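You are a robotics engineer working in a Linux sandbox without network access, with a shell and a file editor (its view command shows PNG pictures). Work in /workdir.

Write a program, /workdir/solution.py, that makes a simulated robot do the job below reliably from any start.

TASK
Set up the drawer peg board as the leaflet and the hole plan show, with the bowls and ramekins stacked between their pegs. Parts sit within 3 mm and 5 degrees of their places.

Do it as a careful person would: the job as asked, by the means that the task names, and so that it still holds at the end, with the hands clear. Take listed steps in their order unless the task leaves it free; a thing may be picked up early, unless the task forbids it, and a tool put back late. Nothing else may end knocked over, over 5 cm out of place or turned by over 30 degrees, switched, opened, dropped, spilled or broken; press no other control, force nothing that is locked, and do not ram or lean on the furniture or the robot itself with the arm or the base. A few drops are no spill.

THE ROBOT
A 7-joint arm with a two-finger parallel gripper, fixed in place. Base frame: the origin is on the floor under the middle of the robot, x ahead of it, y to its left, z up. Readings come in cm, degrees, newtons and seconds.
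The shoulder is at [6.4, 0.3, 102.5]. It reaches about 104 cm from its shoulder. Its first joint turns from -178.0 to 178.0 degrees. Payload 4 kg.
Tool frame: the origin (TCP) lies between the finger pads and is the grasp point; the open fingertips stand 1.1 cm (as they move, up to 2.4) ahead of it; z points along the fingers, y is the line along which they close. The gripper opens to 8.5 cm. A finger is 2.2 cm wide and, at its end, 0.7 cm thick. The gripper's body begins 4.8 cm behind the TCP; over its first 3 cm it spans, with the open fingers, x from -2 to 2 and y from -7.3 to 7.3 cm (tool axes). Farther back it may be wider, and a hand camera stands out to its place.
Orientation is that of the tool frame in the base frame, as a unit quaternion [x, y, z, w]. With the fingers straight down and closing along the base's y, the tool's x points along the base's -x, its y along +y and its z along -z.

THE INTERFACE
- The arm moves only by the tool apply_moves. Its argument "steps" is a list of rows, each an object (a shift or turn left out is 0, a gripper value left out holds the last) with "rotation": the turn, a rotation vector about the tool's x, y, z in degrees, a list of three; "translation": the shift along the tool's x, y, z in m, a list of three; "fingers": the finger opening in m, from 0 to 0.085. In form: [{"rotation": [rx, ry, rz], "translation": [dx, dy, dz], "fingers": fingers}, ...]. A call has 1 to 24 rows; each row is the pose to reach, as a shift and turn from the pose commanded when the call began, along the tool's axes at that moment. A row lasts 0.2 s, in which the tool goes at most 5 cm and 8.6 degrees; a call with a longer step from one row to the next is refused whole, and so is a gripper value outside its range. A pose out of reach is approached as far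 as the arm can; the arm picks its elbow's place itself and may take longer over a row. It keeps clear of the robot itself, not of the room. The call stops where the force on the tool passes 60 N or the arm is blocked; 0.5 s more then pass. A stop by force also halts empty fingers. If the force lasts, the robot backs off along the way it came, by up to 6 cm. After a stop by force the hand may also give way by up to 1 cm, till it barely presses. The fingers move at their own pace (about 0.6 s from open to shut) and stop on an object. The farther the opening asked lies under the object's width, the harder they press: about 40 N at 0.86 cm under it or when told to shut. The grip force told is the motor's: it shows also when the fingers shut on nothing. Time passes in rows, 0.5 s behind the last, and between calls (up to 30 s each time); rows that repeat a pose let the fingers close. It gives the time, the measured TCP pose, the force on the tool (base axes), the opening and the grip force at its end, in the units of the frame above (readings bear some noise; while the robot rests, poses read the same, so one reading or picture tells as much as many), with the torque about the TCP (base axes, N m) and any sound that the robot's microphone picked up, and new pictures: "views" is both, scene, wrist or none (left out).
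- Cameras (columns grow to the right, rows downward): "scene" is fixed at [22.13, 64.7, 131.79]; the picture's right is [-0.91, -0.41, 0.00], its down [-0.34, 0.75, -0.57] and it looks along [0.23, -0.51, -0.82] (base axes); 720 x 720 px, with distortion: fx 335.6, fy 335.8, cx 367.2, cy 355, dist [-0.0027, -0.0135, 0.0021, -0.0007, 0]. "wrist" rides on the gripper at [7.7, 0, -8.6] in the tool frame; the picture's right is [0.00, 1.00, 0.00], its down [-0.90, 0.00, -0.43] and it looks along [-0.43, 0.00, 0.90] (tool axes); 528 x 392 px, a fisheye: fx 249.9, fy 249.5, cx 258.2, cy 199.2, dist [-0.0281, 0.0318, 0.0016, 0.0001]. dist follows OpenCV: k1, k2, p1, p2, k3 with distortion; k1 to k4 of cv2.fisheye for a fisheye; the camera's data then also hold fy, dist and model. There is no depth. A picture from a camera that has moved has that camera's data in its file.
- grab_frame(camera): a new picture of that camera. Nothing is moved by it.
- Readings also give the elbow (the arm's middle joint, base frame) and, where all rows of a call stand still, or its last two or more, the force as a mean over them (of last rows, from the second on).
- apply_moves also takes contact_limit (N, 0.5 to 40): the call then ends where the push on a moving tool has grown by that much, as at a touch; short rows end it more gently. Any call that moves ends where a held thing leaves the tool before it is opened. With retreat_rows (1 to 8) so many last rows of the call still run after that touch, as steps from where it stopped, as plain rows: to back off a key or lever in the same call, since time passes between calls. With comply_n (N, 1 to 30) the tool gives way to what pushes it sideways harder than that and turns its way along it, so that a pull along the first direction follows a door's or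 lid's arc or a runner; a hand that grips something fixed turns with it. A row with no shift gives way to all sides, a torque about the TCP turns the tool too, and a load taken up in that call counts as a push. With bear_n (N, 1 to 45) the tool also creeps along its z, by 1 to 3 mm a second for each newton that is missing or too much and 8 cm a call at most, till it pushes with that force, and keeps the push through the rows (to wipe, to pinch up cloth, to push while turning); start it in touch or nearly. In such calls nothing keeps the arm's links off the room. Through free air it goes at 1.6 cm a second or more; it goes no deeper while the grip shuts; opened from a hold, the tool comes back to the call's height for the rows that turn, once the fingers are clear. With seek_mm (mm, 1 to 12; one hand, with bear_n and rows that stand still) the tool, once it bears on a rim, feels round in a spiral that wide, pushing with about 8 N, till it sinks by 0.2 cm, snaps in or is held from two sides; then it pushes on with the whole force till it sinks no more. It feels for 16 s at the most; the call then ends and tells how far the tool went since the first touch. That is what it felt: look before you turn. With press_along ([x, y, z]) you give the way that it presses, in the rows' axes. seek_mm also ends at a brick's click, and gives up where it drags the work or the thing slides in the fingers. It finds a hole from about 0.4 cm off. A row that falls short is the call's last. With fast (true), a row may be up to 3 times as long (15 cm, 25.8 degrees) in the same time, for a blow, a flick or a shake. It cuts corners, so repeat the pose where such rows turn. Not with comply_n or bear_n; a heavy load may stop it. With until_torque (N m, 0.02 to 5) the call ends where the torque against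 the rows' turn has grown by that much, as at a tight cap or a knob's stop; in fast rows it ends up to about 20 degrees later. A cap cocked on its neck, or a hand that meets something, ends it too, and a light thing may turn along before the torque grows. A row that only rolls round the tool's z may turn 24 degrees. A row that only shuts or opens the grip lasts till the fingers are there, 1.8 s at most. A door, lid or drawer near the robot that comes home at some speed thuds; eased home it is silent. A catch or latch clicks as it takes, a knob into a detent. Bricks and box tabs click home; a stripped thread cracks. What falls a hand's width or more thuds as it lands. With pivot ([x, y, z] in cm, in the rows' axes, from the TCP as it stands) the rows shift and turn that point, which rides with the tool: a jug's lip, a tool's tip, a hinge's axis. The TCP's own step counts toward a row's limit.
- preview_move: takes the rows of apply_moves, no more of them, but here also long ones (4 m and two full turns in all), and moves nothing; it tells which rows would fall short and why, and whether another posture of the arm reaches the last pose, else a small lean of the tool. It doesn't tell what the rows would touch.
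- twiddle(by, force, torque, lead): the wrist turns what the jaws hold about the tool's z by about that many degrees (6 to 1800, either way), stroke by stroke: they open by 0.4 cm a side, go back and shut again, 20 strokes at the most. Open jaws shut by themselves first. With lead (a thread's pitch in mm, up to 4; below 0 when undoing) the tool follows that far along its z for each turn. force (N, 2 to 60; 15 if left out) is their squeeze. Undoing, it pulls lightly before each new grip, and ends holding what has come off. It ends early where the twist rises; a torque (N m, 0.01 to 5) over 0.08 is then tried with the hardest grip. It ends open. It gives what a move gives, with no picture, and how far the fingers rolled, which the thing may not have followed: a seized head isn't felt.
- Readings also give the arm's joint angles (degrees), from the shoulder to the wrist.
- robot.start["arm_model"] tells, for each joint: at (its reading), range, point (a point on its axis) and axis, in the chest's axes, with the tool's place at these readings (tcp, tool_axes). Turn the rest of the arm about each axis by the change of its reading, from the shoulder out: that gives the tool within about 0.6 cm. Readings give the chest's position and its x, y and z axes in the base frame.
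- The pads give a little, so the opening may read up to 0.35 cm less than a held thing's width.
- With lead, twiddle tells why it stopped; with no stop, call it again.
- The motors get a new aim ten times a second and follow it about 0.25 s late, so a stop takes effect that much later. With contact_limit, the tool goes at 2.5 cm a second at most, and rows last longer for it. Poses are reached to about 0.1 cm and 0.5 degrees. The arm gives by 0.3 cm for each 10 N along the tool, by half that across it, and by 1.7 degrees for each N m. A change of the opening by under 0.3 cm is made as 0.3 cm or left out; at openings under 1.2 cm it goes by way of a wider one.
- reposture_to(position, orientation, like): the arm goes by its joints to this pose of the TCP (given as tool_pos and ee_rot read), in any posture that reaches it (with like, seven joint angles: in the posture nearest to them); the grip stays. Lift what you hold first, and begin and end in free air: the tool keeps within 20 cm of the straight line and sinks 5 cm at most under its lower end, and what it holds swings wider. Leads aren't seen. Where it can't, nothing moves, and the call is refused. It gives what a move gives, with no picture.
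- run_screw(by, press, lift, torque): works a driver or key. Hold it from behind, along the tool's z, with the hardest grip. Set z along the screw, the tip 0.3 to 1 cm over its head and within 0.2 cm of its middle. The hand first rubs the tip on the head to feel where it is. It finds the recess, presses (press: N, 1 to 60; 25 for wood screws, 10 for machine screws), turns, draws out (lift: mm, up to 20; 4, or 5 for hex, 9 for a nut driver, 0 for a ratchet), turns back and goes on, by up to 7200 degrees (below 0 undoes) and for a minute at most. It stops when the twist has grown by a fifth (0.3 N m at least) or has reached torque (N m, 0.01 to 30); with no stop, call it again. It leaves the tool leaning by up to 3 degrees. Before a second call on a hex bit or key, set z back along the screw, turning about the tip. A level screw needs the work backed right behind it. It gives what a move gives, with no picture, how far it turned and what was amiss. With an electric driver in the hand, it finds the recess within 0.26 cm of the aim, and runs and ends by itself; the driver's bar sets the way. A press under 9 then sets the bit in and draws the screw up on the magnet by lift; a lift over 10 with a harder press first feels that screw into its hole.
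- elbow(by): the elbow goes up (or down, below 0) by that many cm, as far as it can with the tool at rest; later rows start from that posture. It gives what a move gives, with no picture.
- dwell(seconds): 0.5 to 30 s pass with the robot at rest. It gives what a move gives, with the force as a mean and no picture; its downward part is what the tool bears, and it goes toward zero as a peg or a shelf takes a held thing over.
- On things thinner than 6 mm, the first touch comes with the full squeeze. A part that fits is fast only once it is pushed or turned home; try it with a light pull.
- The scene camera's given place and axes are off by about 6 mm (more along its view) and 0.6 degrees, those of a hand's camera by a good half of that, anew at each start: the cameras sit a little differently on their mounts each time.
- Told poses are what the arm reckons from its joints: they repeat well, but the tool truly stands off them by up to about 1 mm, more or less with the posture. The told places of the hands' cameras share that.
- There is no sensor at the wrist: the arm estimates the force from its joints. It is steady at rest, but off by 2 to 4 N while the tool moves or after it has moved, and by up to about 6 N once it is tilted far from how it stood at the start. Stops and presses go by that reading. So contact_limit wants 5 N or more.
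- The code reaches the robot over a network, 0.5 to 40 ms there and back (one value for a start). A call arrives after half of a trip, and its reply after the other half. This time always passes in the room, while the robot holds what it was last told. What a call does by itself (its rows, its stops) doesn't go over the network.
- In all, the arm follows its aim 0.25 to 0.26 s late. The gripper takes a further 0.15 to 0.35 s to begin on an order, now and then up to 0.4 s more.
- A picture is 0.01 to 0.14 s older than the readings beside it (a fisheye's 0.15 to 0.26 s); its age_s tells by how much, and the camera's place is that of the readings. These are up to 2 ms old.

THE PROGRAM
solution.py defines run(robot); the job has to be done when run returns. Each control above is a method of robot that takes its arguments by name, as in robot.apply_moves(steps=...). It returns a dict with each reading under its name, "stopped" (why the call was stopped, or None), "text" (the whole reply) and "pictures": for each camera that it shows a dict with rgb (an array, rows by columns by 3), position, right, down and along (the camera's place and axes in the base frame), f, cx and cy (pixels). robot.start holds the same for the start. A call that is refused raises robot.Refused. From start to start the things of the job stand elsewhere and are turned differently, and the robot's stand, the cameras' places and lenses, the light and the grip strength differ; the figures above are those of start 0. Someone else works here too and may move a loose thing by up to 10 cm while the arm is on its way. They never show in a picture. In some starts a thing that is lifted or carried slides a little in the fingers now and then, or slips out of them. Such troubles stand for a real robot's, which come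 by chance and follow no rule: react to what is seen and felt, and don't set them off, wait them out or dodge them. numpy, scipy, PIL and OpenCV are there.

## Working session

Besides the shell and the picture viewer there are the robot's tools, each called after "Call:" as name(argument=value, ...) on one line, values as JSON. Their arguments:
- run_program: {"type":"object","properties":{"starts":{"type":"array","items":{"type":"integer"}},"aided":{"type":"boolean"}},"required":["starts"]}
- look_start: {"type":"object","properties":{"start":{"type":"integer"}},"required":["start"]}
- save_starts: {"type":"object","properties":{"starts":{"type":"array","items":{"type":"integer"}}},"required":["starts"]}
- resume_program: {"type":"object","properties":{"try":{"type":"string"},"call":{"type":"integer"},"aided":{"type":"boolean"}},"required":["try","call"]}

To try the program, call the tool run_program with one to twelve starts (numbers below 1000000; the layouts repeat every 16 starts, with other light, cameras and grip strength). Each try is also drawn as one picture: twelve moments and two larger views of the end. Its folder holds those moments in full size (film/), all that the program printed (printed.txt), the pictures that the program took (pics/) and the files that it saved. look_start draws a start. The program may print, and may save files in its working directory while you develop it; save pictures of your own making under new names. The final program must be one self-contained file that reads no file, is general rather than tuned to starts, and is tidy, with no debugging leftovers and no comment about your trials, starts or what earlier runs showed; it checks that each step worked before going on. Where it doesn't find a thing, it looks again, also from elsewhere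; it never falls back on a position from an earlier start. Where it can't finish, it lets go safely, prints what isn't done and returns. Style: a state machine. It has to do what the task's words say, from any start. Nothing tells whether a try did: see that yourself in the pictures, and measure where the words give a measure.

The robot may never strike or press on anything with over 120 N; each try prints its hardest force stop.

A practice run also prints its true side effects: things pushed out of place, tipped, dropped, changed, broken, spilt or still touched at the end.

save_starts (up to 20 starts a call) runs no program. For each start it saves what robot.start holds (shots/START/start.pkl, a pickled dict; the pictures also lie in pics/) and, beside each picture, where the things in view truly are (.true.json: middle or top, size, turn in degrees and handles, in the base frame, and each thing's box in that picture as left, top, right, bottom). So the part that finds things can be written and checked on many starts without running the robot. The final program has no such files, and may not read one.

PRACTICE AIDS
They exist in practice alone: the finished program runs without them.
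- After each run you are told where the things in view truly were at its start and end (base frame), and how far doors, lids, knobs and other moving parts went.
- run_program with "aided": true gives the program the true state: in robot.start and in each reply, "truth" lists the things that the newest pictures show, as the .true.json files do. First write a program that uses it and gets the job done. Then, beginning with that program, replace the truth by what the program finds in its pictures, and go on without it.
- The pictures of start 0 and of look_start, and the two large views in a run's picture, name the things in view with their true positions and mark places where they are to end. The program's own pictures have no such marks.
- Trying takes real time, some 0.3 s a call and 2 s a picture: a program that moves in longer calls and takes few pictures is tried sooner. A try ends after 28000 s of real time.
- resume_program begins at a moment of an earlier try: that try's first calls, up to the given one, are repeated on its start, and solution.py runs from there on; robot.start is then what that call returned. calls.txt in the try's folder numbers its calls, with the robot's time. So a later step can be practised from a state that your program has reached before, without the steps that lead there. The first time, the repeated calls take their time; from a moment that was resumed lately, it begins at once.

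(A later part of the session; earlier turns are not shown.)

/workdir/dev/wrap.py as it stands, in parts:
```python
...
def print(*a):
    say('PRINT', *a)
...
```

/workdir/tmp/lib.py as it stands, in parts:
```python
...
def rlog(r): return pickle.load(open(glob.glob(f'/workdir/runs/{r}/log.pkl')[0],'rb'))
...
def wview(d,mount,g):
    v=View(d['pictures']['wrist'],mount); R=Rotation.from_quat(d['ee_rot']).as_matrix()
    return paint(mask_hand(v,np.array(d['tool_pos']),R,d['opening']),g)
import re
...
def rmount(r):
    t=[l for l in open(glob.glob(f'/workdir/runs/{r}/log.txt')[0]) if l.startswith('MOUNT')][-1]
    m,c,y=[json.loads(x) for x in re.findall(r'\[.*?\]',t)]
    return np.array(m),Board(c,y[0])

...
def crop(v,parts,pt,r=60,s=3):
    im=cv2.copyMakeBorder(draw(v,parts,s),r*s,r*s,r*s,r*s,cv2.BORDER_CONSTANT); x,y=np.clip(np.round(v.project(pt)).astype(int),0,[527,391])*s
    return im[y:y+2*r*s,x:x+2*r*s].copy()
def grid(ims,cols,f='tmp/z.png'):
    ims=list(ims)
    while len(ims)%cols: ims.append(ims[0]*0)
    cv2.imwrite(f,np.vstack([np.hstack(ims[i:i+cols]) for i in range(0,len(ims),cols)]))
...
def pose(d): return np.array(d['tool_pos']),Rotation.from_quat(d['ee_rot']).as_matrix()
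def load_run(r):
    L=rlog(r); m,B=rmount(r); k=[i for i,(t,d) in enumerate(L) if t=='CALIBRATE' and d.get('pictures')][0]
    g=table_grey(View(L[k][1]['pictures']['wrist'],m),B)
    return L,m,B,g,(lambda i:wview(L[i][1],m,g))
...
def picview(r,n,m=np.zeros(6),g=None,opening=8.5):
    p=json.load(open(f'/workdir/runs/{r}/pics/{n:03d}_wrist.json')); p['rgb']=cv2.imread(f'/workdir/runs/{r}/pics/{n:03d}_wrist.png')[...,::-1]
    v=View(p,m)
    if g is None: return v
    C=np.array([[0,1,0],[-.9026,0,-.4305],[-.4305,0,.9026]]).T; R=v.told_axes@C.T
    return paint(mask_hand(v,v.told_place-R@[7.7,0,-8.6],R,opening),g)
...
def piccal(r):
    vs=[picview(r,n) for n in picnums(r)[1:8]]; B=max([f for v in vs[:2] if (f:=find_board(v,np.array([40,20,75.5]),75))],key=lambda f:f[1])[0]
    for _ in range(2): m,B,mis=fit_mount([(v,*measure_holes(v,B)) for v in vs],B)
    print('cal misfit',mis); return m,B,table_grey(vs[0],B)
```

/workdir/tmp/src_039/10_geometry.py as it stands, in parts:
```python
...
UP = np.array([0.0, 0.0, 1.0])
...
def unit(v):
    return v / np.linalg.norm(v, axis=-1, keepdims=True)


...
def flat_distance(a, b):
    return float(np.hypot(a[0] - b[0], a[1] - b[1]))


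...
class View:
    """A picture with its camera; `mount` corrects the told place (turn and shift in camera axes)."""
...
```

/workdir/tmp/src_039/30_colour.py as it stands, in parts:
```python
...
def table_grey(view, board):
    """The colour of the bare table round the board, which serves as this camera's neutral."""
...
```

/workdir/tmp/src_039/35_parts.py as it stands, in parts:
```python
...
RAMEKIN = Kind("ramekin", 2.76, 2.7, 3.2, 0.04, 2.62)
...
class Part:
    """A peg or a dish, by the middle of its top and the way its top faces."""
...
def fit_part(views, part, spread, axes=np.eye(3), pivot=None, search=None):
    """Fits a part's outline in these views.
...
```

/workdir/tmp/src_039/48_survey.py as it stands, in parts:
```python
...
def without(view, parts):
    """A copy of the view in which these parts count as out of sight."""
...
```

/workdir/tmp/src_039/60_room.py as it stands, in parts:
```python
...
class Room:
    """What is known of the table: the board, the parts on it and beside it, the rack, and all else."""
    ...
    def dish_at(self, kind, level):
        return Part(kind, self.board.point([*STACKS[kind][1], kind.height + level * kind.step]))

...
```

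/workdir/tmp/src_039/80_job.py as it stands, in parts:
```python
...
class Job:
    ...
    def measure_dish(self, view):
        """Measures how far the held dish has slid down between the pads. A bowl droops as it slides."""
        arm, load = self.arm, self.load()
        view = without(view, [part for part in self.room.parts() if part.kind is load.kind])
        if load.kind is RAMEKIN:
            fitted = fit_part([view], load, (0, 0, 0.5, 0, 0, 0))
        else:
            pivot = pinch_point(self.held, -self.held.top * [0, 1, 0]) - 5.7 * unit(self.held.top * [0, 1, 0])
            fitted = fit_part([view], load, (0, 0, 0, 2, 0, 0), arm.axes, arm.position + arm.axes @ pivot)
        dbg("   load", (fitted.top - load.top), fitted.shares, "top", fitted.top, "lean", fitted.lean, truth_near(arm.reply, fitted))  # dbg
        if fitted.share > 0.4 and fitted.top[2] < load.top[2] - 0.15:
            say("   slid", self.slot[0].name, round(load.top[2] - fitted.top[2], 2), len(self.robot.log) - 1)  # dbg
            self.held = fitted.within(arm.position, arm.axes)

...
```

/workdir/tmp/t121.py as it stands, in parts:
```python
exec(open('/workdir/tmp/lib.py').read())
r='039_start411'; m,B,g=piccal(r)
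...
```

View /workdir/tmp/z.png

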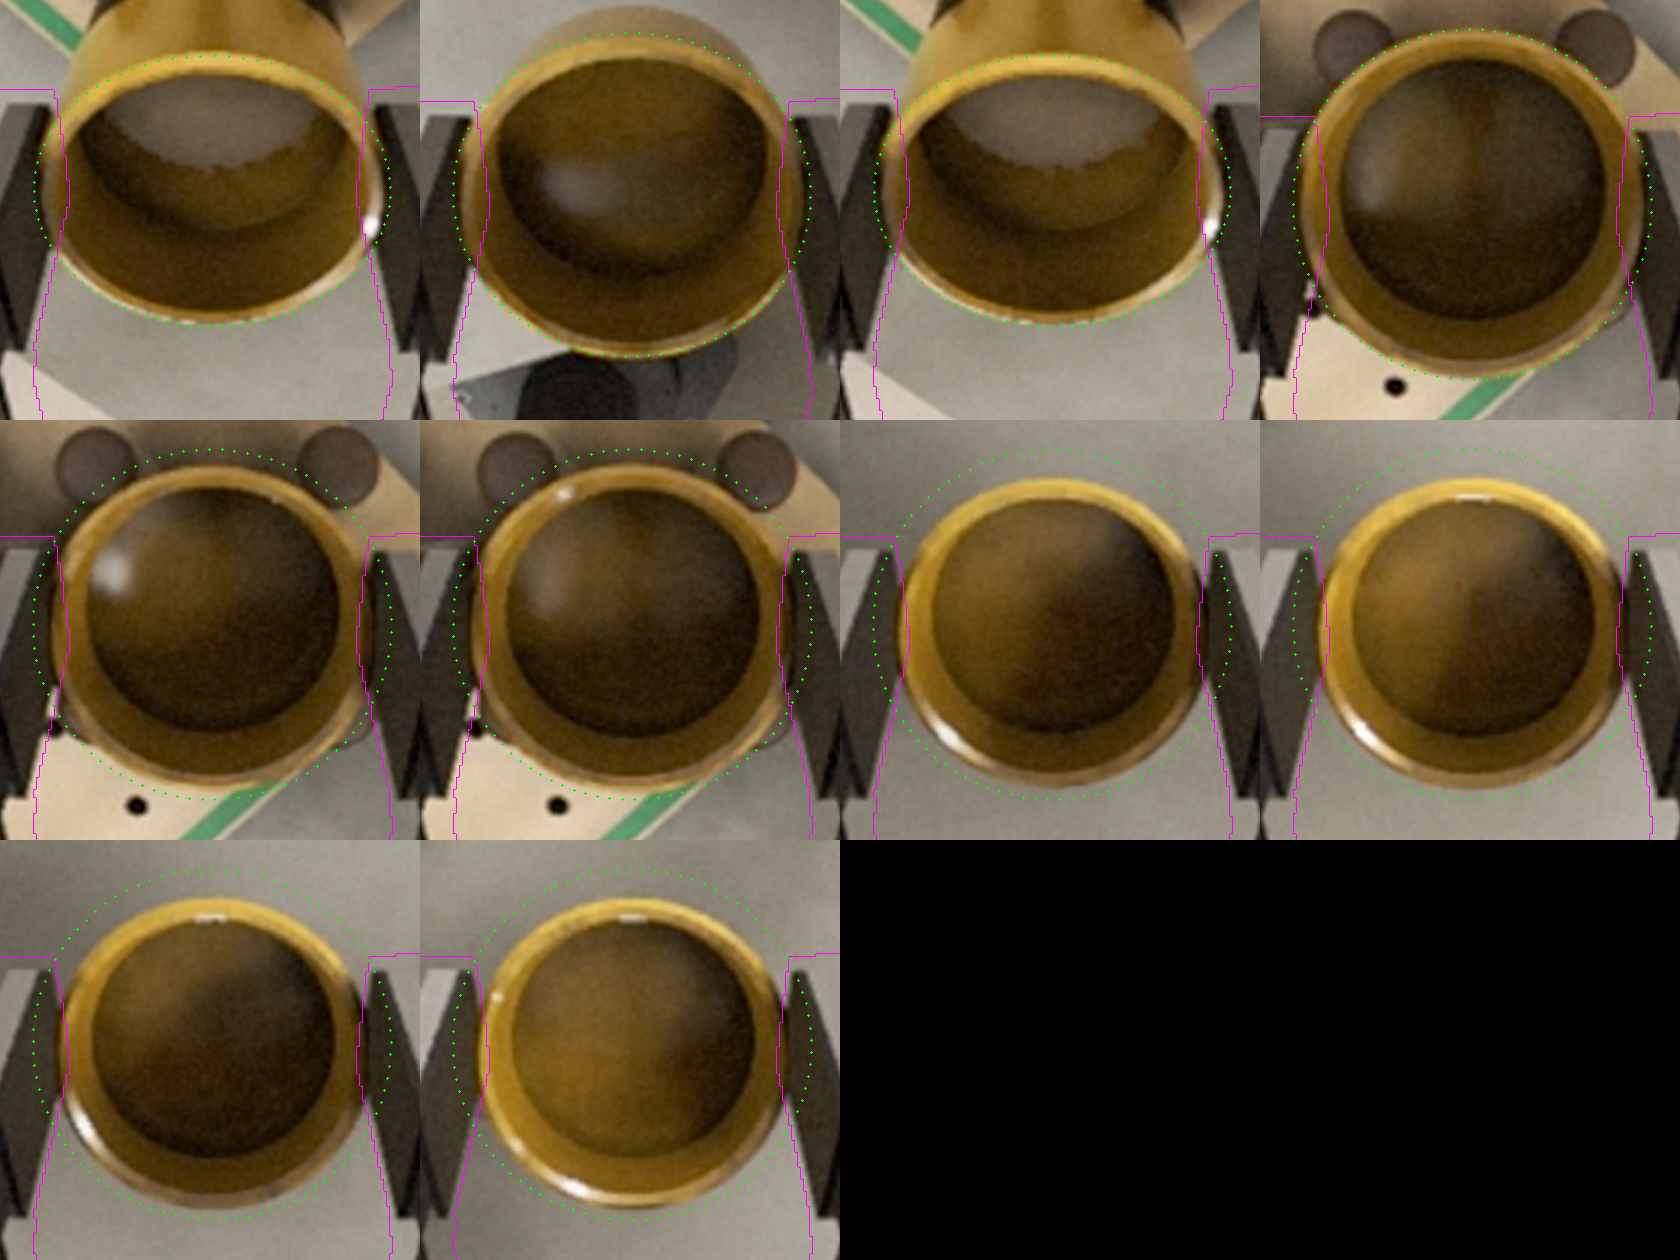

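```bash
cd /workdir; ls runs | tail -60 | tr '\n' ' '; echo; ls runs/*/log.pkl 2>/dev/null | tr '\n' ' '; echo; grep -h "slid ramekin" runs/*/printed.txt runs/*/log.txt 2>/dev/null | head -40; grep -l "slid ramekin" runs/*/printed.txt; df -h . | tail -1; nproc; free -g | head -2
```

```text
021_start208 021_start209 021_start210 021_start212 021_start215 021_start217 021_start219 021_start223 022_start210 023_start2 024_start2 025_start210 026_start2 027_start210 028_start2 029_start0 029_start11 029_start14 029_start3 029_start5 029_start7 030_start11 031_start11 032_start11 033_start1 033_start12 033_start2 033_start4 033_start6 033_start8 034_start1 034_start12 034_start7 034_start8 035_start12 035_start2 035_start7 036_start300 036_start301 036_start302 036_start303 036_start304 036_start305 036_start306 036_start307 036_start308 036_start309 036_start310 036_start311 037_start304 038_start320 038_start325 038_start329 038_start330 038_start333 039_start406 039_start407 039_start408 039_start411 039_start412 
runs/003_start0/log.pkl runs/004_start0/log.pkl runs/005_start0/log.pkl runs/006_start0/log.pkl runs/007_start1/log.pkl runs/007_start2/log.pkl runs/008_start0/log.pkl runs/008_start12/log.pkl runs/008_start4/log.pkl runs/008_start7/log.pkl runs/009_start4/log.pkl runs/019_start2/log.pkl runs/020_start2/log.pkl runs/021_start208/log.pkl runs/021_start209/log.pkl runs/021_start210/log.pkl runs/021_start212/log.pkl runs/021_start215/log.pkl runs/021_start217/log.pkl runs/021_start219/log.pkl runs/021_start223/log.pkl runs/022_start210/log.pkl runs/023_start2/log.pkl runs/024_start2/log.pkl runs/025_start210/log.pkl runs/026_start2/log.pkl runs/027_start210/log.pkl runs/028_start2/log.pkl runs/029_start0/log.pkl runs/029_start11/log.pkl runs/029_start14/log.pkl runs/029_start5/log.pkl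 runs/029_start7/log.pkl runs/030_start11/log.pkl runs/031_start11/log.pkl runs/032_start11/log.pkl runs/033_start1/log.pkl runs/033_start12/log.pkl runs/033_start2/log.pkl runs/033_start4/log.pkl runs/033_start6/log.pkl runs/033_start8/log.pkl runs/034_start1/log.pkl runs/034_start12/log.pkl runs/034_start7/log.pkl runs/034_start8/log.pkl runs/035_start12/log.pkl runs/035_start2/log.pkl runs/035_start7/log.pkl runs/036_start300/log.pkl runs/036_start306/log.pkl runs/036_start308/log.pkl runs/036_start311/log.pkl runs/037_start304/log.pkl runs/038_start320/log.pkl runs/038_start325/log.pkl runs/038_start329/log.pkl runs/038_start330/log.pkl runs/038_start333/log.pkl 
   slid ramekin [ 0.13 -0.    0.24] [ -0.   -10.75   0.  ] 0.51 369
   slid ramekin [ 0.05 -0.   -0.03] [ 0.   -3.26 -0.  ] 0.68 524
   slid ramekin [0.06 0.   0.05] [ 0.   -3.76 -0.  ] 0.57 413
   slid ramekin [0.04 0.   0.6 ] [-0.   -2.55 -0.  ] 0.64 445
   slid ramekin [ 0.05 -0.    0.04] [ 0.  -4.3  0. ] 0.62 559
   slid ramekin [ 0.05 -0.    0.07] [ 0.   -3.22  0.  ] 0.72 586
   slid ramekin [0.05 0.   0.22] [ 0.   -3.22 -0.  ] 0.68 618
   slid ramekin [ 0.04  0.   -0.03] [ 0.   -3.06 -0.  ] 0.85 623
   slid ramekin [ 0.05 -0.    0.16] [ 0.   -3.42  0.  ] 0.75 670
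   slid ramekin [ 0.04 -0.    0.65] [-0.   -2.79  0.  ] 0.65 702
   slid ramekin [ 0.04 -0.    0.1 ] [-0.   -3.01  0.  ] 0.69 754
   slid ramekin [ 0.04 -0.    0.59] [ 0.   -2.86  0.  ] 0.64 806
   slid ramekin [ 0.04 -0.    0.67] [-0.   -2.22  0.  ] 0.68 371
   slid ramekin [ 0.1  -0.   -0.01] [-0.   -7.73 -0.  ] 0.51 390
   slid ramekin 0.65 455
   slid ramekin 0.2 529
   slid ramekin 0.64 479
   slid ramekin 0.17 393
   slid ramekin 0.21 367
   slid ramekin 0.19 412
   slid ramekin 0.18 462
   slid ramekin [ 0.13 -0.    0.24] [ -0.   -10.75   0.  ] 0.51 369
   slid ramekin [ 0.05 -0.   -0.03] [ 0.   -3.26 -0.  ] 0.68 524
   slid ramekin [0.06 0.   0.05] [ 0.   -3.76 -0.  ] 0.57 413
   slid ramekin [0.04 0.   0.6 ] [-0.   -2.55 -0.  ] 0.64 445
   slid ramekin [ 0.05 -0.    0.04] [ 0.  -4.3  0. ] 0.62 559
   slid ramekin [ 0.05 -0.    0.07] [ 0.   -3.22  0.  ] 0.72 586
   slid ramekin [0.05 0.   0.22] [ 0.   -3.22 -0.  ] 0.68 618
   slid ramekin [ 0.04  0.   -0.03] [ 0.   -3.06 -0.  ] 0.85 623
   slid ramekin [ 0.05 -0.    0.16] [ 0.   -3.42  0.  ] 0.75 670
   slid ramekin [ 0.04 -0.    0.65] [-0.   -2.79  0.  ] 0.65 702
   slid ramekin [ 0.04 -0.    0.1 ] [-0.   -3.01  0.  ] 0.69 754
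   slid ramekin [ 0.04 -0.    0.59] [ 0.   -2.86  0.  ] 0.64 806
   slid ramekin [ 0.04 -0.    0.67] [-0.   -2.22  0.  ] 0.68 371
   slid ramekin [ 0.1  -0.   -0.01] [-0.   -7.73 -0.  ] 0.51 390
   slid ramekin 0.65 455
   slid ramekin 0.2 529
   slid ramekin 0.64 479
   slid ramekin 0.18 462
runs/012_start4/printed.txt
runs/012_start7/printed.txt
runs/012_start8/printed.txt
runs/012_start9/printed.txt
runs/021_start212/printed.txt
runs/021_start219/printed.txt
runs/036_start300/printed.txt
runs/036_start302/printed.txt
runs/036_start303/printed.txt
runs/036_start305/printed.txt
runs/038_start329/printed.txt
/dev/vda        252G   16G   66G  19% /
2
               total        used        free      shared  buff/cache   available
Mem:               3           0           3           0           0           3
```

```bash
cd /workdir; cat > tmp/t122.py <<'E'
# collect held-ramekin views (CARRY pictures with opening in the ramekin's range)
exec(open('/workdir/tmp/lib.py').read())
import os
out=[]
for f in sorted(glob.glob('/workdir/runs/0[23]*/log.pkl')):
    r=f.split('/')[-2]
    try:
        L=rlog(r)
        idx=[i for i,(t,d) in enumerate(L) if t=='CARRY' and isinstance(d,dict) and d.get('pictures') and 4.8<d.get('opening',0)<5.9]
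        if not idx: continue
        m,B=rmount(r); k=[i for i,(t,d) in enumerate(L) if t=='CALIBRATE' and d.get('pictures')]
        if not k: continue
        g=table_grey(View(L[k[0]][1]['pictures']['wrist'],m),B)
        for i in idx:
            d=L[i][1]; tr=[t for t in d.get('truth',[]) if 'ramekin' in str(t.get('name',t))] if d.get('truth') else []
            out.append(dict(r=r,i=i,m=m,g=g,d=dict(pictures=dict(wrist=d['pictures']['wrist']),ee_rot=d['ee_rot'],tool_pos=d['tool_pos'],opening=d['opening']),tr=tr))
        print(r,idx,flush=True)
    except Exception as e: print(r,'ERR',repr(e))
pickle.dump(out,open('/workdir/tmp/heldram.pkl','wb'))
E
time python3 tmp/t122.py
```

```text
021_start208 [404, 426, 448]
021_start209 [376, 398, 420]
021_start212 [411, 433, 455]
021_start215 [435, 446, 470, 492]
021_start217 [379, 401, 423]
021_start219 [506, 529, 547, 570]
021_start223 [356, 378, 400]
029_start7 ERR EOFError('Ran out of input')
036_start300 [423, 445, 479]
036_start306 [427, 449, 471]
036_start308 [441, 463]
036_start311 [367, 394, 418]
038_start320 [395, 417, 439]
038_start325 [441, 463, 486]
038_start329 [418, 440, 462]
038_start330 [426, 448, 470]
038_start333 [434, 456, 478]
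real	0m12.742s
user	0m4.556s
sys	0m5.844s
```

```bash
cd /workdir; cat > tmp/t123.py <<'E'
exec(open('/workdir/tmp/lib.py').read())
H=pickle.load(open('/workdir/tmp/heldram.pkl','rb'))
C=np.array([[0,1,0],[-.9026,0,-.4305],[-.4305,0,.9026]]).T
cases=[]
for h in H:
    v=wview(h['d'],h['m'],h['g']); P,R=pose(h['d']); cases.append((f"{h['r']} {h['i']}",v,P,R))
r='039_start411'; m,B,g=piccal(r)
for n in (574,598,616,642,650,659,671,678,686,693):
    v=picview(r,n,m,g,5.4); R=v.told_axes@C.T; R=Rotation.from_matrix(R).as_matrix(); P=v.told_place-R@[7.7,0,-8.6]; cases.append((f"{r} {n}",v,P,R))
ims=[]
for name,v,P,R in cases:
    load=Part(RAMEKIN,P+0.9*UP+1.3*R[:,2])
    f=fit_part([v],load,(0,0,0.5,0,0,0))
    t=time.time()
    fits=[fit_part([v],Part(RAMEKIN,load.top-d*UP,load.up),(.3,0,.3,0,0,0),R,search=0.5) for d in (0,.7,1.4)]
    best=max(fits,key=lambda f:f.share)
    print(f"{name} pitch {np.degrees(np.arccos(min(1,-R[2,2]))):2.0f} old {(f.top-load.top)[2]:.2f} {f.share:.2f} | new side {(best.top-load.top)@unit(R[:,0]*[1,1,0]):.2f} z {(best.top-load.top)[2]:.2f} sh {best.share:.2f} | ",' '.join(f"{(x.top-load.top)[2]:.2f}/{x.share:.2f}" for x in fits),f"{time.time()-t:.2f}s")
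    if best.top[2]<load.top[2]-0.3: ims.append(crop(v,[best],load.top,70,2))
grid(ims,6)
E
time python3 tmp/t123.py
```

```text
cal misfit 0.1673422334281213
021_start208 404 pitch  0 old -0.06 0.61 | new side 0.17 z 0.10 sh 0.95 |  0.10/0.95 0.10/0.95 -0.62/0.43 0.15s
021_start208 426 pitch  0 old -0.02 0.79 | new side 0.13 z 0.15 sh 0.83 |  0.15/0.83 0.15/0.83 -0.46/0.43 0.15s
021_start208 448 pitch  0 old -0.06 0.85 | new side 0.10 z 0.09 sh 0.88 |  0.09/0.88 0.08/0.87 -0.53/0.42 0.14s
021_start209 376 pitch  0 old -0.07 0.47 | new side 0.16 z 0.19 sh 0.83 |  0.19/0.83 -0.52/0.48 -0.56/0.51 0.17s
021_start209 398 pitch  0 old -0.14 0.39 | new side 0.21 z 0.21 sh 0.83 |  0.21/0.83 -0.43/0.56 -0.48/0.54 0.19s
021_start209 420 pitch  0 old -0.03 0.41 | new side 0.18 z 0.23 sh 0.75 |  0.23/0.75 -0.53/0.51 -0.57/0.50 0.20s
021_start212 411 pitch  1 old -0.05 0.67 | new side 0.08 z 0.06 sh 0.79 |  0.06/0.79 0.04/0.79 -0.55/0.48 0.25s
021_start212 433 pitch  0 old -0.01 0.53 | new side 0.18 z 0.18 sh 0.80 |  0.18/0.80 0.18/0.80 -0.48/0.49 0.20s
021_start212 455 pitch 25 old -0.67 0.36 | new side 0.13 z -0.44 sh 0.80 |  -0.44/0.80 -0.45/0.77 -0.46/0.80 0.20s
021_start215 435 pitch  1 old 0.02 0.78 | new side 0.07 z 0.11 sh 0.78 |  0.12/0.77 0.11/0.78 0.05/0.67 0.19s
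021_start215 446 pitch  0 old 0.08 0.55 | new side 0.20 z 0.25 sh 0.84 |  0.25/0.84 0.24/0.84 -0.56/0.37 0.18s
021_start215 470 pitch 10 old -0.03 0.72 | new side 0.11 z 0.11 sh 0.85 |  0.11/0.85 0.11/0.83 -0.99/0.28 0.25s
021_start215 492 pitch 35 old 0.07 0.79 | new side 0.02 z 0.10 sh 0.89 |  0.10/0.89 0.09/0.87 0.08/0.85 0.25s
021_start217 379 pitch  0 old -0.02 0.72 | new side 0.14 z 0.15 sh 0.78 |  0.16/0.76 0.15/0.78 -0.43/0.55 0.19s
021_start217 401 pitch  0 old -0.03 0.80 | new side 0.09 z 0.06 sh 0.82 |  0.06/0.82 0.06/0.82 -0.57/0.53 0.18s
021_start217 423 pitch 20 old 0.05 0.57 | new side 0.14 z 0.34 sh 0.63 |  0.34/0.63 -0.01/0.56 -0.29/0.49 0.26s
021_start219 506 pitch  0 old -0.11 0.71 | new side 0.11 z 0.05 sh 0.77 |  0.05/0.77 0.04/0.77 -0.49/0.46 0.18s
021_start219 529 pitch 20 old -0.18 0.39 | new side 0.11 z 0.05 sh 0.74 |  0.16/0.71 0.05/0.74 0.00/0.68 0.30s
021_start219 547 pitch  0 old -0.05 0.75 | new side 0.08 z 0.05 sh 0.82 |  0.05/0.82 0.04/0.82 -0.51/0.47 0.16s
021_start219 570 pitch 30 old 0.07 0.63 | new side 0.07 z 0.14 sh 0.95 |  0.14/0.95 0.13/0.95 0.11/0.90 0.23s
021_start223 356 pitch  0 old 0.03 0.75 | new side 0.14 z 0.22 sh 0.86 |  0.22/0.86 0.20/0.86 -0.64/0.45 0.18s
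021_start223 378 pitch  0 old -0.18 0.48 | new side 0.23 z 0.06 sh 0.80 |  0.06/0.80 0.04/0.80 -0.06/0.63 0.22s
021_start223 400 pitch 25 old 0.29 0.67 | new side -0.02 z -0.57 sh 0.92 |  0.23/0.78 0.21/0.78 -0.57/0.92 0.15s
036_start300 423 pitch  0 old -0.15 0.53 | new side 0.14 z 0.08 sh 0.75 |  0.08/0.74 0.08/0.75 -0.56/0.42 0.17s
036_start300 445 pitch  1 old 0.04 0.67 | new side 0.09 z 0.18 sh 0.75 |  0.19/0.73 0.18/0.75 -0.34/0.46 0.22s
036_start300 479 pitch  0 old -0.64 0.61 | new side 0.13 z -0.49 sh 0.75 |  -0.49/0.74 -0.49/0.75 -0.51/0.74 0.18s
036_start306 427 pitch  0 old 0.01 0.70 | new side 0.07 z 0.09 sh 0.76 |  0.09/0.76 0.08/0.75 -0.72/0.50 0.18s
036_start306 449 pitch  0 old -0.19 0.37 | new side 0.18 z 0.15 sh 0.78 |  0.15/0.78 0.14/0.78 -0.63/0.48 0.19s
036_start306 471 pitch  5 old 0.07 0.62 | new side 0.15 z 0.25 sh 0.69 |  0.25/0.69 0.22/0.69 -0.94/0.26 0.26s
036_start308 441 pitch  0 old -0.04 0.61 | new side 0.19 z 0.17 sh 0.80 |  0.17/0.80 0.16/0.78 -0.48/0.48 0.18s
036_start308 463 pitch  0 old -0.07 0.62 | new side 0.19 z 0.17 sh 0.80 |  0.17/0.80 0.16/0.80 -0.46/0.45 0.20s
036_start311 367 pitch  0 old -0.35 0.44 | new side 0.25 z 0.13 sh 0.78 |  0.13/0.78 0.12/0.78 -0.57/0.58 0.18s
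036_start311 394 pitch 10 old 0.09 0.57 | new side 0.18 z 0.29 sh 0.88 |  0.29/0.88 0.28/0.88 -0.81/0.30 0.14s
036_start311 418 pitch 25 old 0.06 0.82 | new side 0.04 z -0.54 sh 0.95 |  0.09/0.90 0.09/0.90 -0.54/0.95 0.16s
038_start320 395 pitch  0 old -0.13 0.79 | new side 0.17 z 0.07 sh 0.92 |  0.07/0.92 0.07/0.92 -0.44/0.46 0.18s
038_start320 417 pitch  0 old -0.06 0.90 | new side 0.10 z 0.04 sh 0.93 |  0.04/0.93 0.04/0.93 -0.56/0.42 0.15s
038_start320 439 pitch  0 old -0.00 0.92 | new side 0.03 z 0.04 sh 0.93 |  0.04/0.92 0.04/0.93 -0.63/0.45 0.16s
038_start325 441 pitch  0 old -0.06 0.75 | new side 0.12 z 0.11 sh 0.86 |  0.12/0.83 0.11/0.86 -0.39/0.48 0.18s
038_start325 463 pitch  0 old -0.06 0.75 | new side 0.10 z 0.07 sh 0.89 |  0.07/0.89 0.06/0.89 -0.45/0.45 0.21s
038_start325 486 pitch  0 old -0.14 0.66 | new side 0.11 z 0.03 sh 0.85 |  0.03/0.85 0.02/0.85 -0.44/0.48 0.19s
038_start329 418 pitch  0 old 0.05 0.67 | new side 0.08 z 0.15 sh 0.73 |  0.15/0.72 0.15/0.73 -0.38/0.47 0.18s
038_start329 440 pitch  0 old -0.05 0.67 | new side 0.08 z 0.05 sh 0.77 |  0.05/0.77 0.05/0.77 -0.45/0.52 0.16s
038_start329 462 pitch 20 old -0.23 0.52 | new side 0.12 z -0.05 sh 0.81 |  -0.03/0.79 -0.05/0.77 -0.05/0.81 0.16s
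038_start330 426 pitch  0 old -0.05 0.67 | new side 0.12 z 0.10 sh 0.80 |  0.10/0.80 0.10/0.80 -0.47/0.46 0.15s
038_start330 448 pitch  0 old -0.06 0.61 | new side 0.13 z 0.14 sh 0.80 |  0.14/0.80 0.13/0.80 -0.40/0.45 0.17s
038_start330 470 pitch  0 old 0.00 0.72 | new side 0.11 z 0.15 sh 0.82 |  0.15/0.82 0.14/0.82 -0.46/0.49 0.17s
038_start333 434 pitch  1 old -0.05 0.46 | new side 0.20 z 0.13 sh 0.88 |  0.13/0.88 0.12/0.88 -0.53/0.49 0.15s
038_start333 456 pitch  0 old -0.08 0.72 | new side 0.02 z -0.05 sh 0.80 |  -0.05/0.80 -0.06/0.77 -0.65/0.45 0.20s
038_start333 478 pitch  5 old -0.08 0.48 | new side 0.34 z 0.25 sh 0.80 |  0.25/0.80 0.22/0.80 -0.86/0.30 0.29s
039_start411 574 pitch  0 old -0.15 0.48 | new side 0.17 z 0.01 sh 0.80 |  0.01/0.80 0.01/0.80 -0.60/0.44 0.16s
039_start411 598 pitch 15 old -0.06 0.59 | new side 0.08 z 0.05 sh 0.77 |  0.05/0.77 0.04/0.77 0.03/0.77 0.19s
039_start411 616 pitch  0 old -0.18 0.59 | new side 0.16 z 0.01 sh 0.85 |  0.01/0.85 0.01/0.85 -0.57/0.47 0.17s
039_start411 642 pitch 30 old -0.06 0.74 | new side 0.05 z 0.03 sh 0.92 |  0.03/0.92 0.02/0.92 0.02/0.92 0.14s
039_start411 650 pitch 30 old -0.45 0.44 | new side -0.13 z -0.74 sh 0.95 |  -0.74/0.95 -0.75/0.95 -0.75/0.95 0.14s
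039_start411 659 pitch 30 old -0.38 0.50 | new side -0.12 z -0.65 sh 0.97 |  -0.65/0.97 -0.66/0.97 -0.66/0.97 0.13s
039_start411 671 pitch 30 old -0.68 0.31 | new side -0.37 z -1.55 sh 0.87 |  -1.55/0.87 -1.56/0.87 -1.56/0.87 0.13s
039_start411 678 pitch 30 old -0.59 0.31 | new side -0.37 z -1.49 sh 0.89 |  -1.49/0.89 -1.49/0.89 -1.50/0.89 0.14s
039_start411 686 pitch 30 old -1.24 0.18 | new side -0.31 z -2.06 sh 0.77 |  -1.47/0.73 -2.06/0.77 -2.08/0.77 0.19s
039_start411 693 pitch 30 old -0.75 0.27 | new side -0.37 z -1.45 sh 0.90 |  -1.45/0.90 -1.45/0.90 -1.46/0.90 0.16s
real	0m19.634s
user	0m19.145s
sys	0m0.608s
```

View /workdir/tmp/z.png

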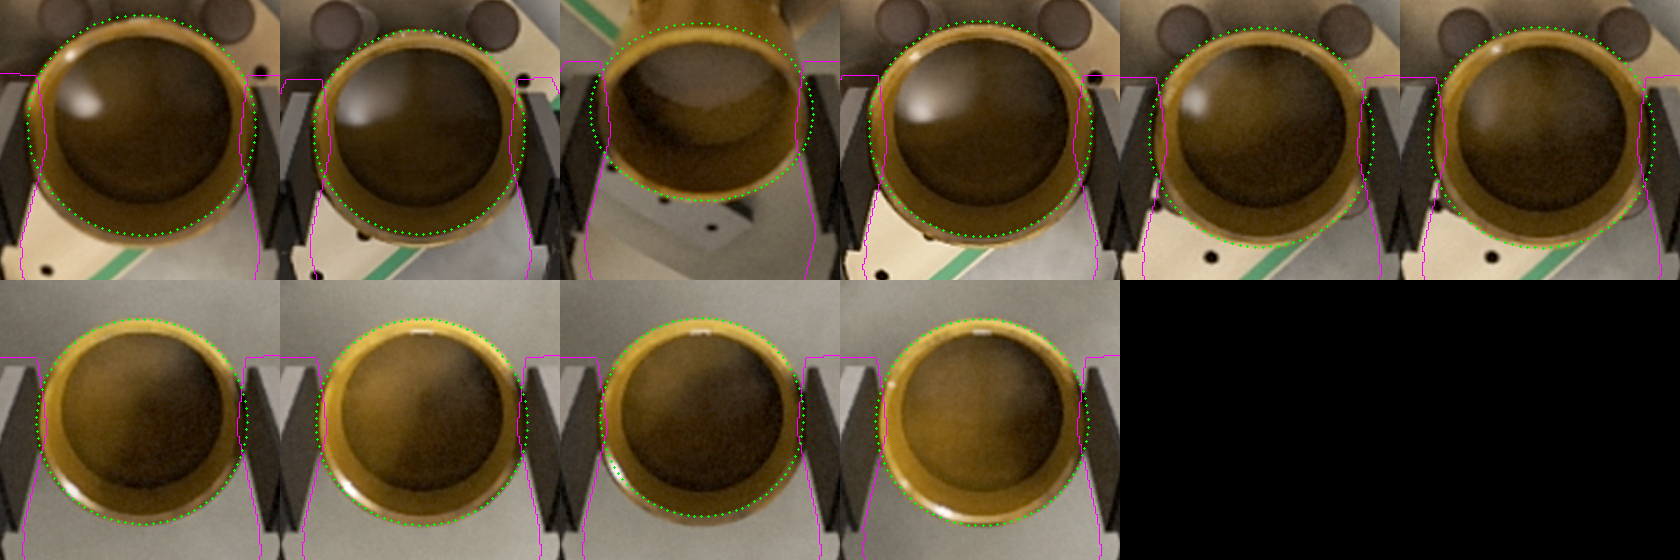

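```bash
cd /workdir; grep -n "def without" -A14 src/*.py | cut -d- -f3- ; cat > tmp/t124.py <<'E'
exec(open('/workdir/tmp/lib.py').read())
H=pickle.load(open('/workdir/tmp/heldram.pkl','rb'))
C=np.array([[0,1,0],[-.9026,0,-.4305],[-.4305,0,.9026]]).T
cases=[]; lev={}
for h in H:
    v=wview(h['d'],h['m'],h['g']); P,R=pose(h['d']); B=rmount(h['r'])[1]; room=Room(B)
    over=flat_distance(P,room.dish_at(RAMEKIN,0).top)<3; k=lev.get(h['r'],0); lev[h['r']]=k+over
    cases.append((f"{h['r']} {h['i']}",v,P,R,[room.dish_at(RAMEKIN,i) for i in range(min(k,2))]))
r='039_start411'; m,B,g=piccal(r); room=Room(B)
for n,k in zip((574,598,616,642,650,659,671,678,686,693),(0,1,1,2,2,2,2,2,2,2)):
    v=picview(r,n,m,g,5.4); R=v.told_axes@C.T; R=Rotation.from_matrix(R).as_matrix(); P=v.told_place-R@[7.7,0,-8.6]; cases.append((f"{r} {n}",v,P,R,[room.dish_at(RAMEKIN,i) for i in range(k)]))
for name,v,P,R,stack in cases:
    load=Part(RAMEKIN,P+0.9*UP+1.3*R[:,2]); w=without(v,stack)
    f=fit_part([w],load,(0,0,0.5,0,0,0)); out=f"{name} pitch {np.degrees(np.arccos(min(1,-R[2,2]))):2.0f} n {len(stack)} old {(f.top-load.top)[2]:5.2f} {f.share:.2f}"
    for view in (w,v):
        b=fit_part([view],load,(.3,0,.3,0,0,0),R,search=0.5)
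        out+=f" | side {(b.top-load.top)@unit(R[:,0]*[1,1,0]):5.2f} z {(b.top-load.top)[2]:5.2f} sh {b.share:.2f}"+('*' if b.share>0.6 and b.top[2]<load.top[2]-0.3 else ' ')
    print(out)
E
python3 tmp/t124.py
```

```text
src/48_survey.py:21:def without(view, parts):
    """A copy of the view in which these parts count as out of sight."""
    view = copy(view)
    view.clear = view.clear.copy()
    hidden = np.zeros_like(view.clear)
    for part in parts:
        cv2.fillConvexPoly(hidden, cv2.convexHull(np.round(view.project(part.surface())).astype(np.int32)), 1)
    view.clear[cv2.dilate(hidden, np.ones((5, 5), np.uint8)) > 0] = 0
    return view


def peg_near(views, peg, dishes, expected=False):
    """The peg that stands at about this place, or None. Where one is `expected`, its colour is proof enough."""
    near = best_views(views, peg, 5)
    if not near:
cal misfit 0.1673422334281213
021_start208 404 pitch  0 n 0 old -0.06 0.61 | side  0.17 z  0.10 sh 0.95  | side  0.17 z  0.10 sh 0.95 
021_start208 426 pitch  0 n 1 old  0.02 0.80 | side  0.13 z  0.16 sh 0.81  | side  0.13 z  0.15 sh 0.83 
021_start208 448 pitch  0 n 2 old -0.02 0.78 | side  0.19 z  0.17 sh 0.87  | side  0.10 z  0.09 sh 0.88 
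021_start209 376 pitch  0 n 0 old -0.07 0.47 | side  0.16 z  0.19 sh 0.83  | side  0.16 z  0.19 sh 0.83 
021_start209 398 pitch  0 n 1 old  0.03 0.49 | side  0.21 z  0.21 sh 0.82  | side  0.21 z  0.21 sh 0.83 
021_start209 420 pitch  0 n 2 old  0.09 0.65 | side  0.12 z  0.18 sh 0.65  | side  0.18 z  0.23 sh 0.75 
021_start212 411 pitch  1 n 0 old -0.05 0.67 | side  0.08 z  0.06 sh 0.79  | side  0.08 z  0.06 sh 0.79 
021_start212 433 pitch  0 n 1 old  0.00 0.55 | side  0.19 z  0.19 sh 0.80  | side  0.18 z  0.18 sh 0.80 
021_start212 455 pitch 25 n 2 old -0.67 0.43 | side  0.14 z -0.43 sh 0.85* | side  0.13 z -0.44 sh 0.80*
021_start215 435 pitch  1 n 0 old  0.02 0.78 | side  0.08 z  0.12 sh 0.77  | side  0.08 z  0.12 sh 0.77 
021_start215 446 pitch  0 n 1 old  0.08 0.61 | side  0.20 z  0.24 sh 0.82  | side  0.20 z  0.25 sh 0.84 
021_start215 470 pitch 10 n 2 old -0.02 0.77 | side  0.25 z  0.27 sh 0.97  | side  0.11 z  0.11 sh 0.85 
021_start215 492 pitch 35 n 2 old  0.07 0.79 | side  0.02 z  0.10 sh 0.89  | side  0.02 z  0.10 sh 0.89 
021_start217 379 pitch  0 n 0 old -0.02 0.72 | side  0.15 z  0.16 sh 0.76  | side  0.15 z  0.16 sh 0.76 
021_start217 401 pitch  0 n 1 old -0.03 0.79 | side  0.09 z  0.07 sh 0.81  | side  0.09 z  0.06 sh 0.82 
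021_start217 423 pitch 20 n 2 old  0.05 0.65 | side -0.02 z  0.03 sh 0.67  | side  0.14 z  0.34 sh 0.63 
021_start219 506 pitch  0 n 0 old -0.11 0.71 | side  0.11 z  0.05 sh 0.77  | side  0.11 z  0.05 sh 0.77 
021_start219 529 pitch 20 n 1 old -0.18 0.39 | side  0.13 z  0.16 sh 0.71  | side  0.13 z  0.16 sh 0.71 
021_start219 547 pitch  0 n 1 old -0.05 0.76 | side  0.10 z  0.07 sh 0.80  | side  0.08 z  0.05 sh 0.82 
021_start219 570 pitch 30 n 2 old  0.07 0.63 | side  0.07 z  0.14 sh 0.95  | side  0.07 z  0.14 sh 0.95 
021_start223 356 pitch  0 n 0 old  0.03 0.75 | side  0.14 z  0.22 sh 0.86  | side  0.14 z  0.22 sh 0.86 
021_start223 378 pitch  0 n 1 old -0.16 0.46 | side  0.31 z  0.11 sh 0.79  | side  0.23 z  0.06 sh 0.80 
021_start223 400 pitch 25 n 2 old  0.29 0.63 | side -0.05 z  0.20 sh 0.78  | side -0.03 z  0.23 sh 0.78 
036_start300 423 pitch  0 n 0 old -0.15 0.53 | side  0.14 z  0.08 sh 0.74  | side  0.14 z  0.08 sh 0.74 
036_start300 445 pitch  1 n 1 old  0.07 0.71 | side  0.09 z  0.19 sh 0.70  | side  0.09 z  0.19 sh 0.73 
036_start300 479 pitch  0 n 2 old -0.61 0.57 | side  0.21 z -0.42 sh 0.69* | side  0.13 z -0.49 sh 0.74*
036_start306 427 pitch  0 n 0 old  0.01 0.70 | side  0.07 z  0.09 sh 0.76  | side  0.07 z  0.09 sh 0.76 
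036_start306 449 pitch  0 n 1 old -0.02 0.50 | side  0.21 z  0.17 sh 0.76  | side  0.18 z  0.15 sh 0.78 
036_start306 471 pitch  5 n 2 old  0.09 0.69 | side  0.20 z  0.29 sh 0.70  | side  0.15 z  0.25 sh 0.69 
036_start308 441 pitch  0 n 0 old -0.04 0.61 | side  0.19 z  0.17 sh 0.80  | side  0.19 z  0.17 sh 0.80 
036_start308 463 pitch  0 n 1 old -0.01 0.53 | side  0.23 z  0.20 sh 0.76  | side  0.19 z  0.17 sh 0.80 
036_start311 367 pitch  0 n 0 old -0.35 0.44 | side  0.25 z  0.13 sh 0.78  | side  0.25 z  0.13 sh 0.78 
036_start311 394 pitch 10 n 1 old  0.09 0.76 | side  0.25 z  0.36 sh 0.91  | side  0.18 z  0.29 sh 0.88 
036_start311 418 pitch 25 n 2 old  0.06 0.77 | side  0.01 z  0.07 sh 0.88  | side  0.02 z  0.09 sh 0.90 
038_start320 395 pitch  0 n 0 old -0.13 0.79 | side  0.17 z  0.07 sh 0.92  | side  0.17 z  0.07 sh 0.92 
038_start320 417 pitch  0 n 1 old -0.06 0.89 | side  0.10 z  0.04 sh 0.93  | side  0.10 z  0.04 sh 0.93 
038_start320 439 pitch  0 n 2 old  0.00 0.88 | side  0.07 z  0.07 sh 0.90  | side  0.04 z  0.04 sh 0.92 
038_start325 441 pitch  0 n 0 old -0.06 0.75 | side  0.12 z  0.12 sh 0.83  | side  0.12 z  0.12 sh 0.83 
038_start325 463 pitch  0 n 1 old -0.04 0.73 | side  0.09 z  0.07 sh 0.89  | side  0.10 z  0.07 sh 0.89 
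038_start325 486 pitch  0 n 2 old -0.08 0.70 | side  0.25 z  0.15 sh 0.78  | side  0.11 z  0.03 sh 0.85 
038_start329 418 pitch  0 n 0 old  0.05 0.67 | side  0.08 z  0.15 sh 0.72  | side  0.08 z  0.15 sh 0.72 
038_start329 440 pitch  0 n 1 old -0.04 0.65 | side  0.10 z  0.06 sh 0.75  | side  0.08 z  0.05 sh 0.77 
038_start329 462 pitch 20 n 2 old -0.23 0.75 | side  0.13 z -0.02 sh 0.86  | side  0.12 z -0.03 sh 0.79 
038_start330 426 pitch  0 n 0 old -0.05 0.67 | side  0.12 z  0.10 sh 0.80  | side  0.12 z  0.10 sh 0.80 
038_start330 448 pitch  0 n 1 old  0.00 0.67 | side  0.15 z  0.15 sh 0.79  | side  0.13 z  0.14 sh 0.80 
038_start330 470 pitch  0 n 2 old  0.03 0.59 | side  0.16 z  0.19 sh 0.75  | side  0.11 z  0.15 sh 0.82 
038_start333 434 pitch  1 n 0 old -0.05 0.46 | side  0.20 z  0.13 sh 0.88  | side  0.20 z  0.13 sh 0.88 
038_start333 456 pitch  0 n 1 old -0.09 0.69 | side  0.06 z -0.02 sh 0.79  | side  0.02 z -0.05 sh 0.80 
038_start333 478 pitch  5 n 2 old -0.07 0.67 | side  0.18 z  0.10 sh 0.81  | side  0.34 z  0.25 sh 0.80 
039_start411 574 pitch  0 n 0 old -0.15 0.48 | side  0.17 z  0.01 sh 0.80  | side  0.17 z  0.01 sh 0.80 
039_start411 598 pitch 15 n 1 old -0.06 0.59 | side  0.08 z  0.05 sh 0.77  | side  0.08 z  0.05 sh 0.77 
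039_start411 616 pitch  0 n 1 old -0.13 0.50 | side  0.18 z  0.03 sh 0.83  | side  0.16 z  0.01 sh 0.85 
039_start411 642 pitch 30 n 2 old -0.06 0.74 | side  0.05 z  0.03 sh 0.92  | side  0.05 z  0.03 sh 0.92 
039_start411 650 pitch 30 n 2 old -0.45 0.44 | side -0.13 z -0.74 sh 0.95* | side -0.13 z -0.74 sh 0.95*
039_start411 659 pitch 30 n 2 old -0.38 0.50 | side -0.12 z -0.65 sh 0.97* | side -0.12 z -0.65 sh 0.97*
039_start411 671 pitch 30 n 2 old -0.68 0.31 | side -0.37 z -1.55 sh 0.87* | side -0.37 z -1.55 sh 0.87*
039_start411 678 pitch 30 n 2 old -0.59 0.31 | side -0.37 z -1.49 sh 0.89* | side -0.37 z -1.49 sh 0.89*
039_start411 686 pitch 30 n 2 old -1.24 0.18 | side -0.37 z -1.47 sh 0.73* | side -0.37 z -1.47 sh 0.73*
039_start411 693 pitch 30 n 2 old -0.75 0.27 | side -0.37 z -1.45 sh 0.90* | side -0.37 z -1.45 sh 0.90*
```

```bash
cd /workdir; python3 - <<'E'
p='src/80_job.py'; s=open(p).read()
old="""            fitted = fit_part([view], load, (0, 0, 0.5, 0, 0, 0))
        else:
            pivot"""
new="""            straight = fit_part([view], load, (0, 0, 0.5, 0, 0, 0))
            aslant = fit_part([view], load, (0.3, 0, 0.3, 0, 0, 0), arm.axes, search=0.5)
            fitted = aslant if aslant.share > straight.share + 0.3 else straight
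        else:
            pivot"""
assert s.count(old)==1; s=s.replace(old,new)
old='''"""Measures how far the held dish has slid down between the pads. A bowl droops as it slides."""'''
new='''"""Measures how far the held dish has slid down between the pads. A ramekin may slide aslant; a bowl droops."""'''
assert s.count(old)==1; s=s.replace(old,new)
open(p,'w').write(s)
E
./final.sh; diff solution.py tmp/final_039.py; cp solution.py tmp/final_040.py
```

```text
once: []
attrs never read: set()
lines 2155 long 0 max 128 dbg []
1655c1655
<         """Measures how far the held dish has slid down between the pads. A ramekin may slide aslant; a bowl droops."""
---
>         """Measures how far the held dish has slid down between the pads. A bowl droops as it slides."""
1659,1661c1659
<             straight = fit_part([view], load, (0, 0, 0.5, 0, 0, 0))
<             aslant = fit_part([view], load, (0.3, 0, 0.3, 0, 0, 0), arm.axes, search=0.5)
<             fitted = aslant if aslant.share > straight.share + 0.3 else straight
---
>             fitted = fit_part([view], load, (0, 0, 0.5, 0, 0, 0))
```

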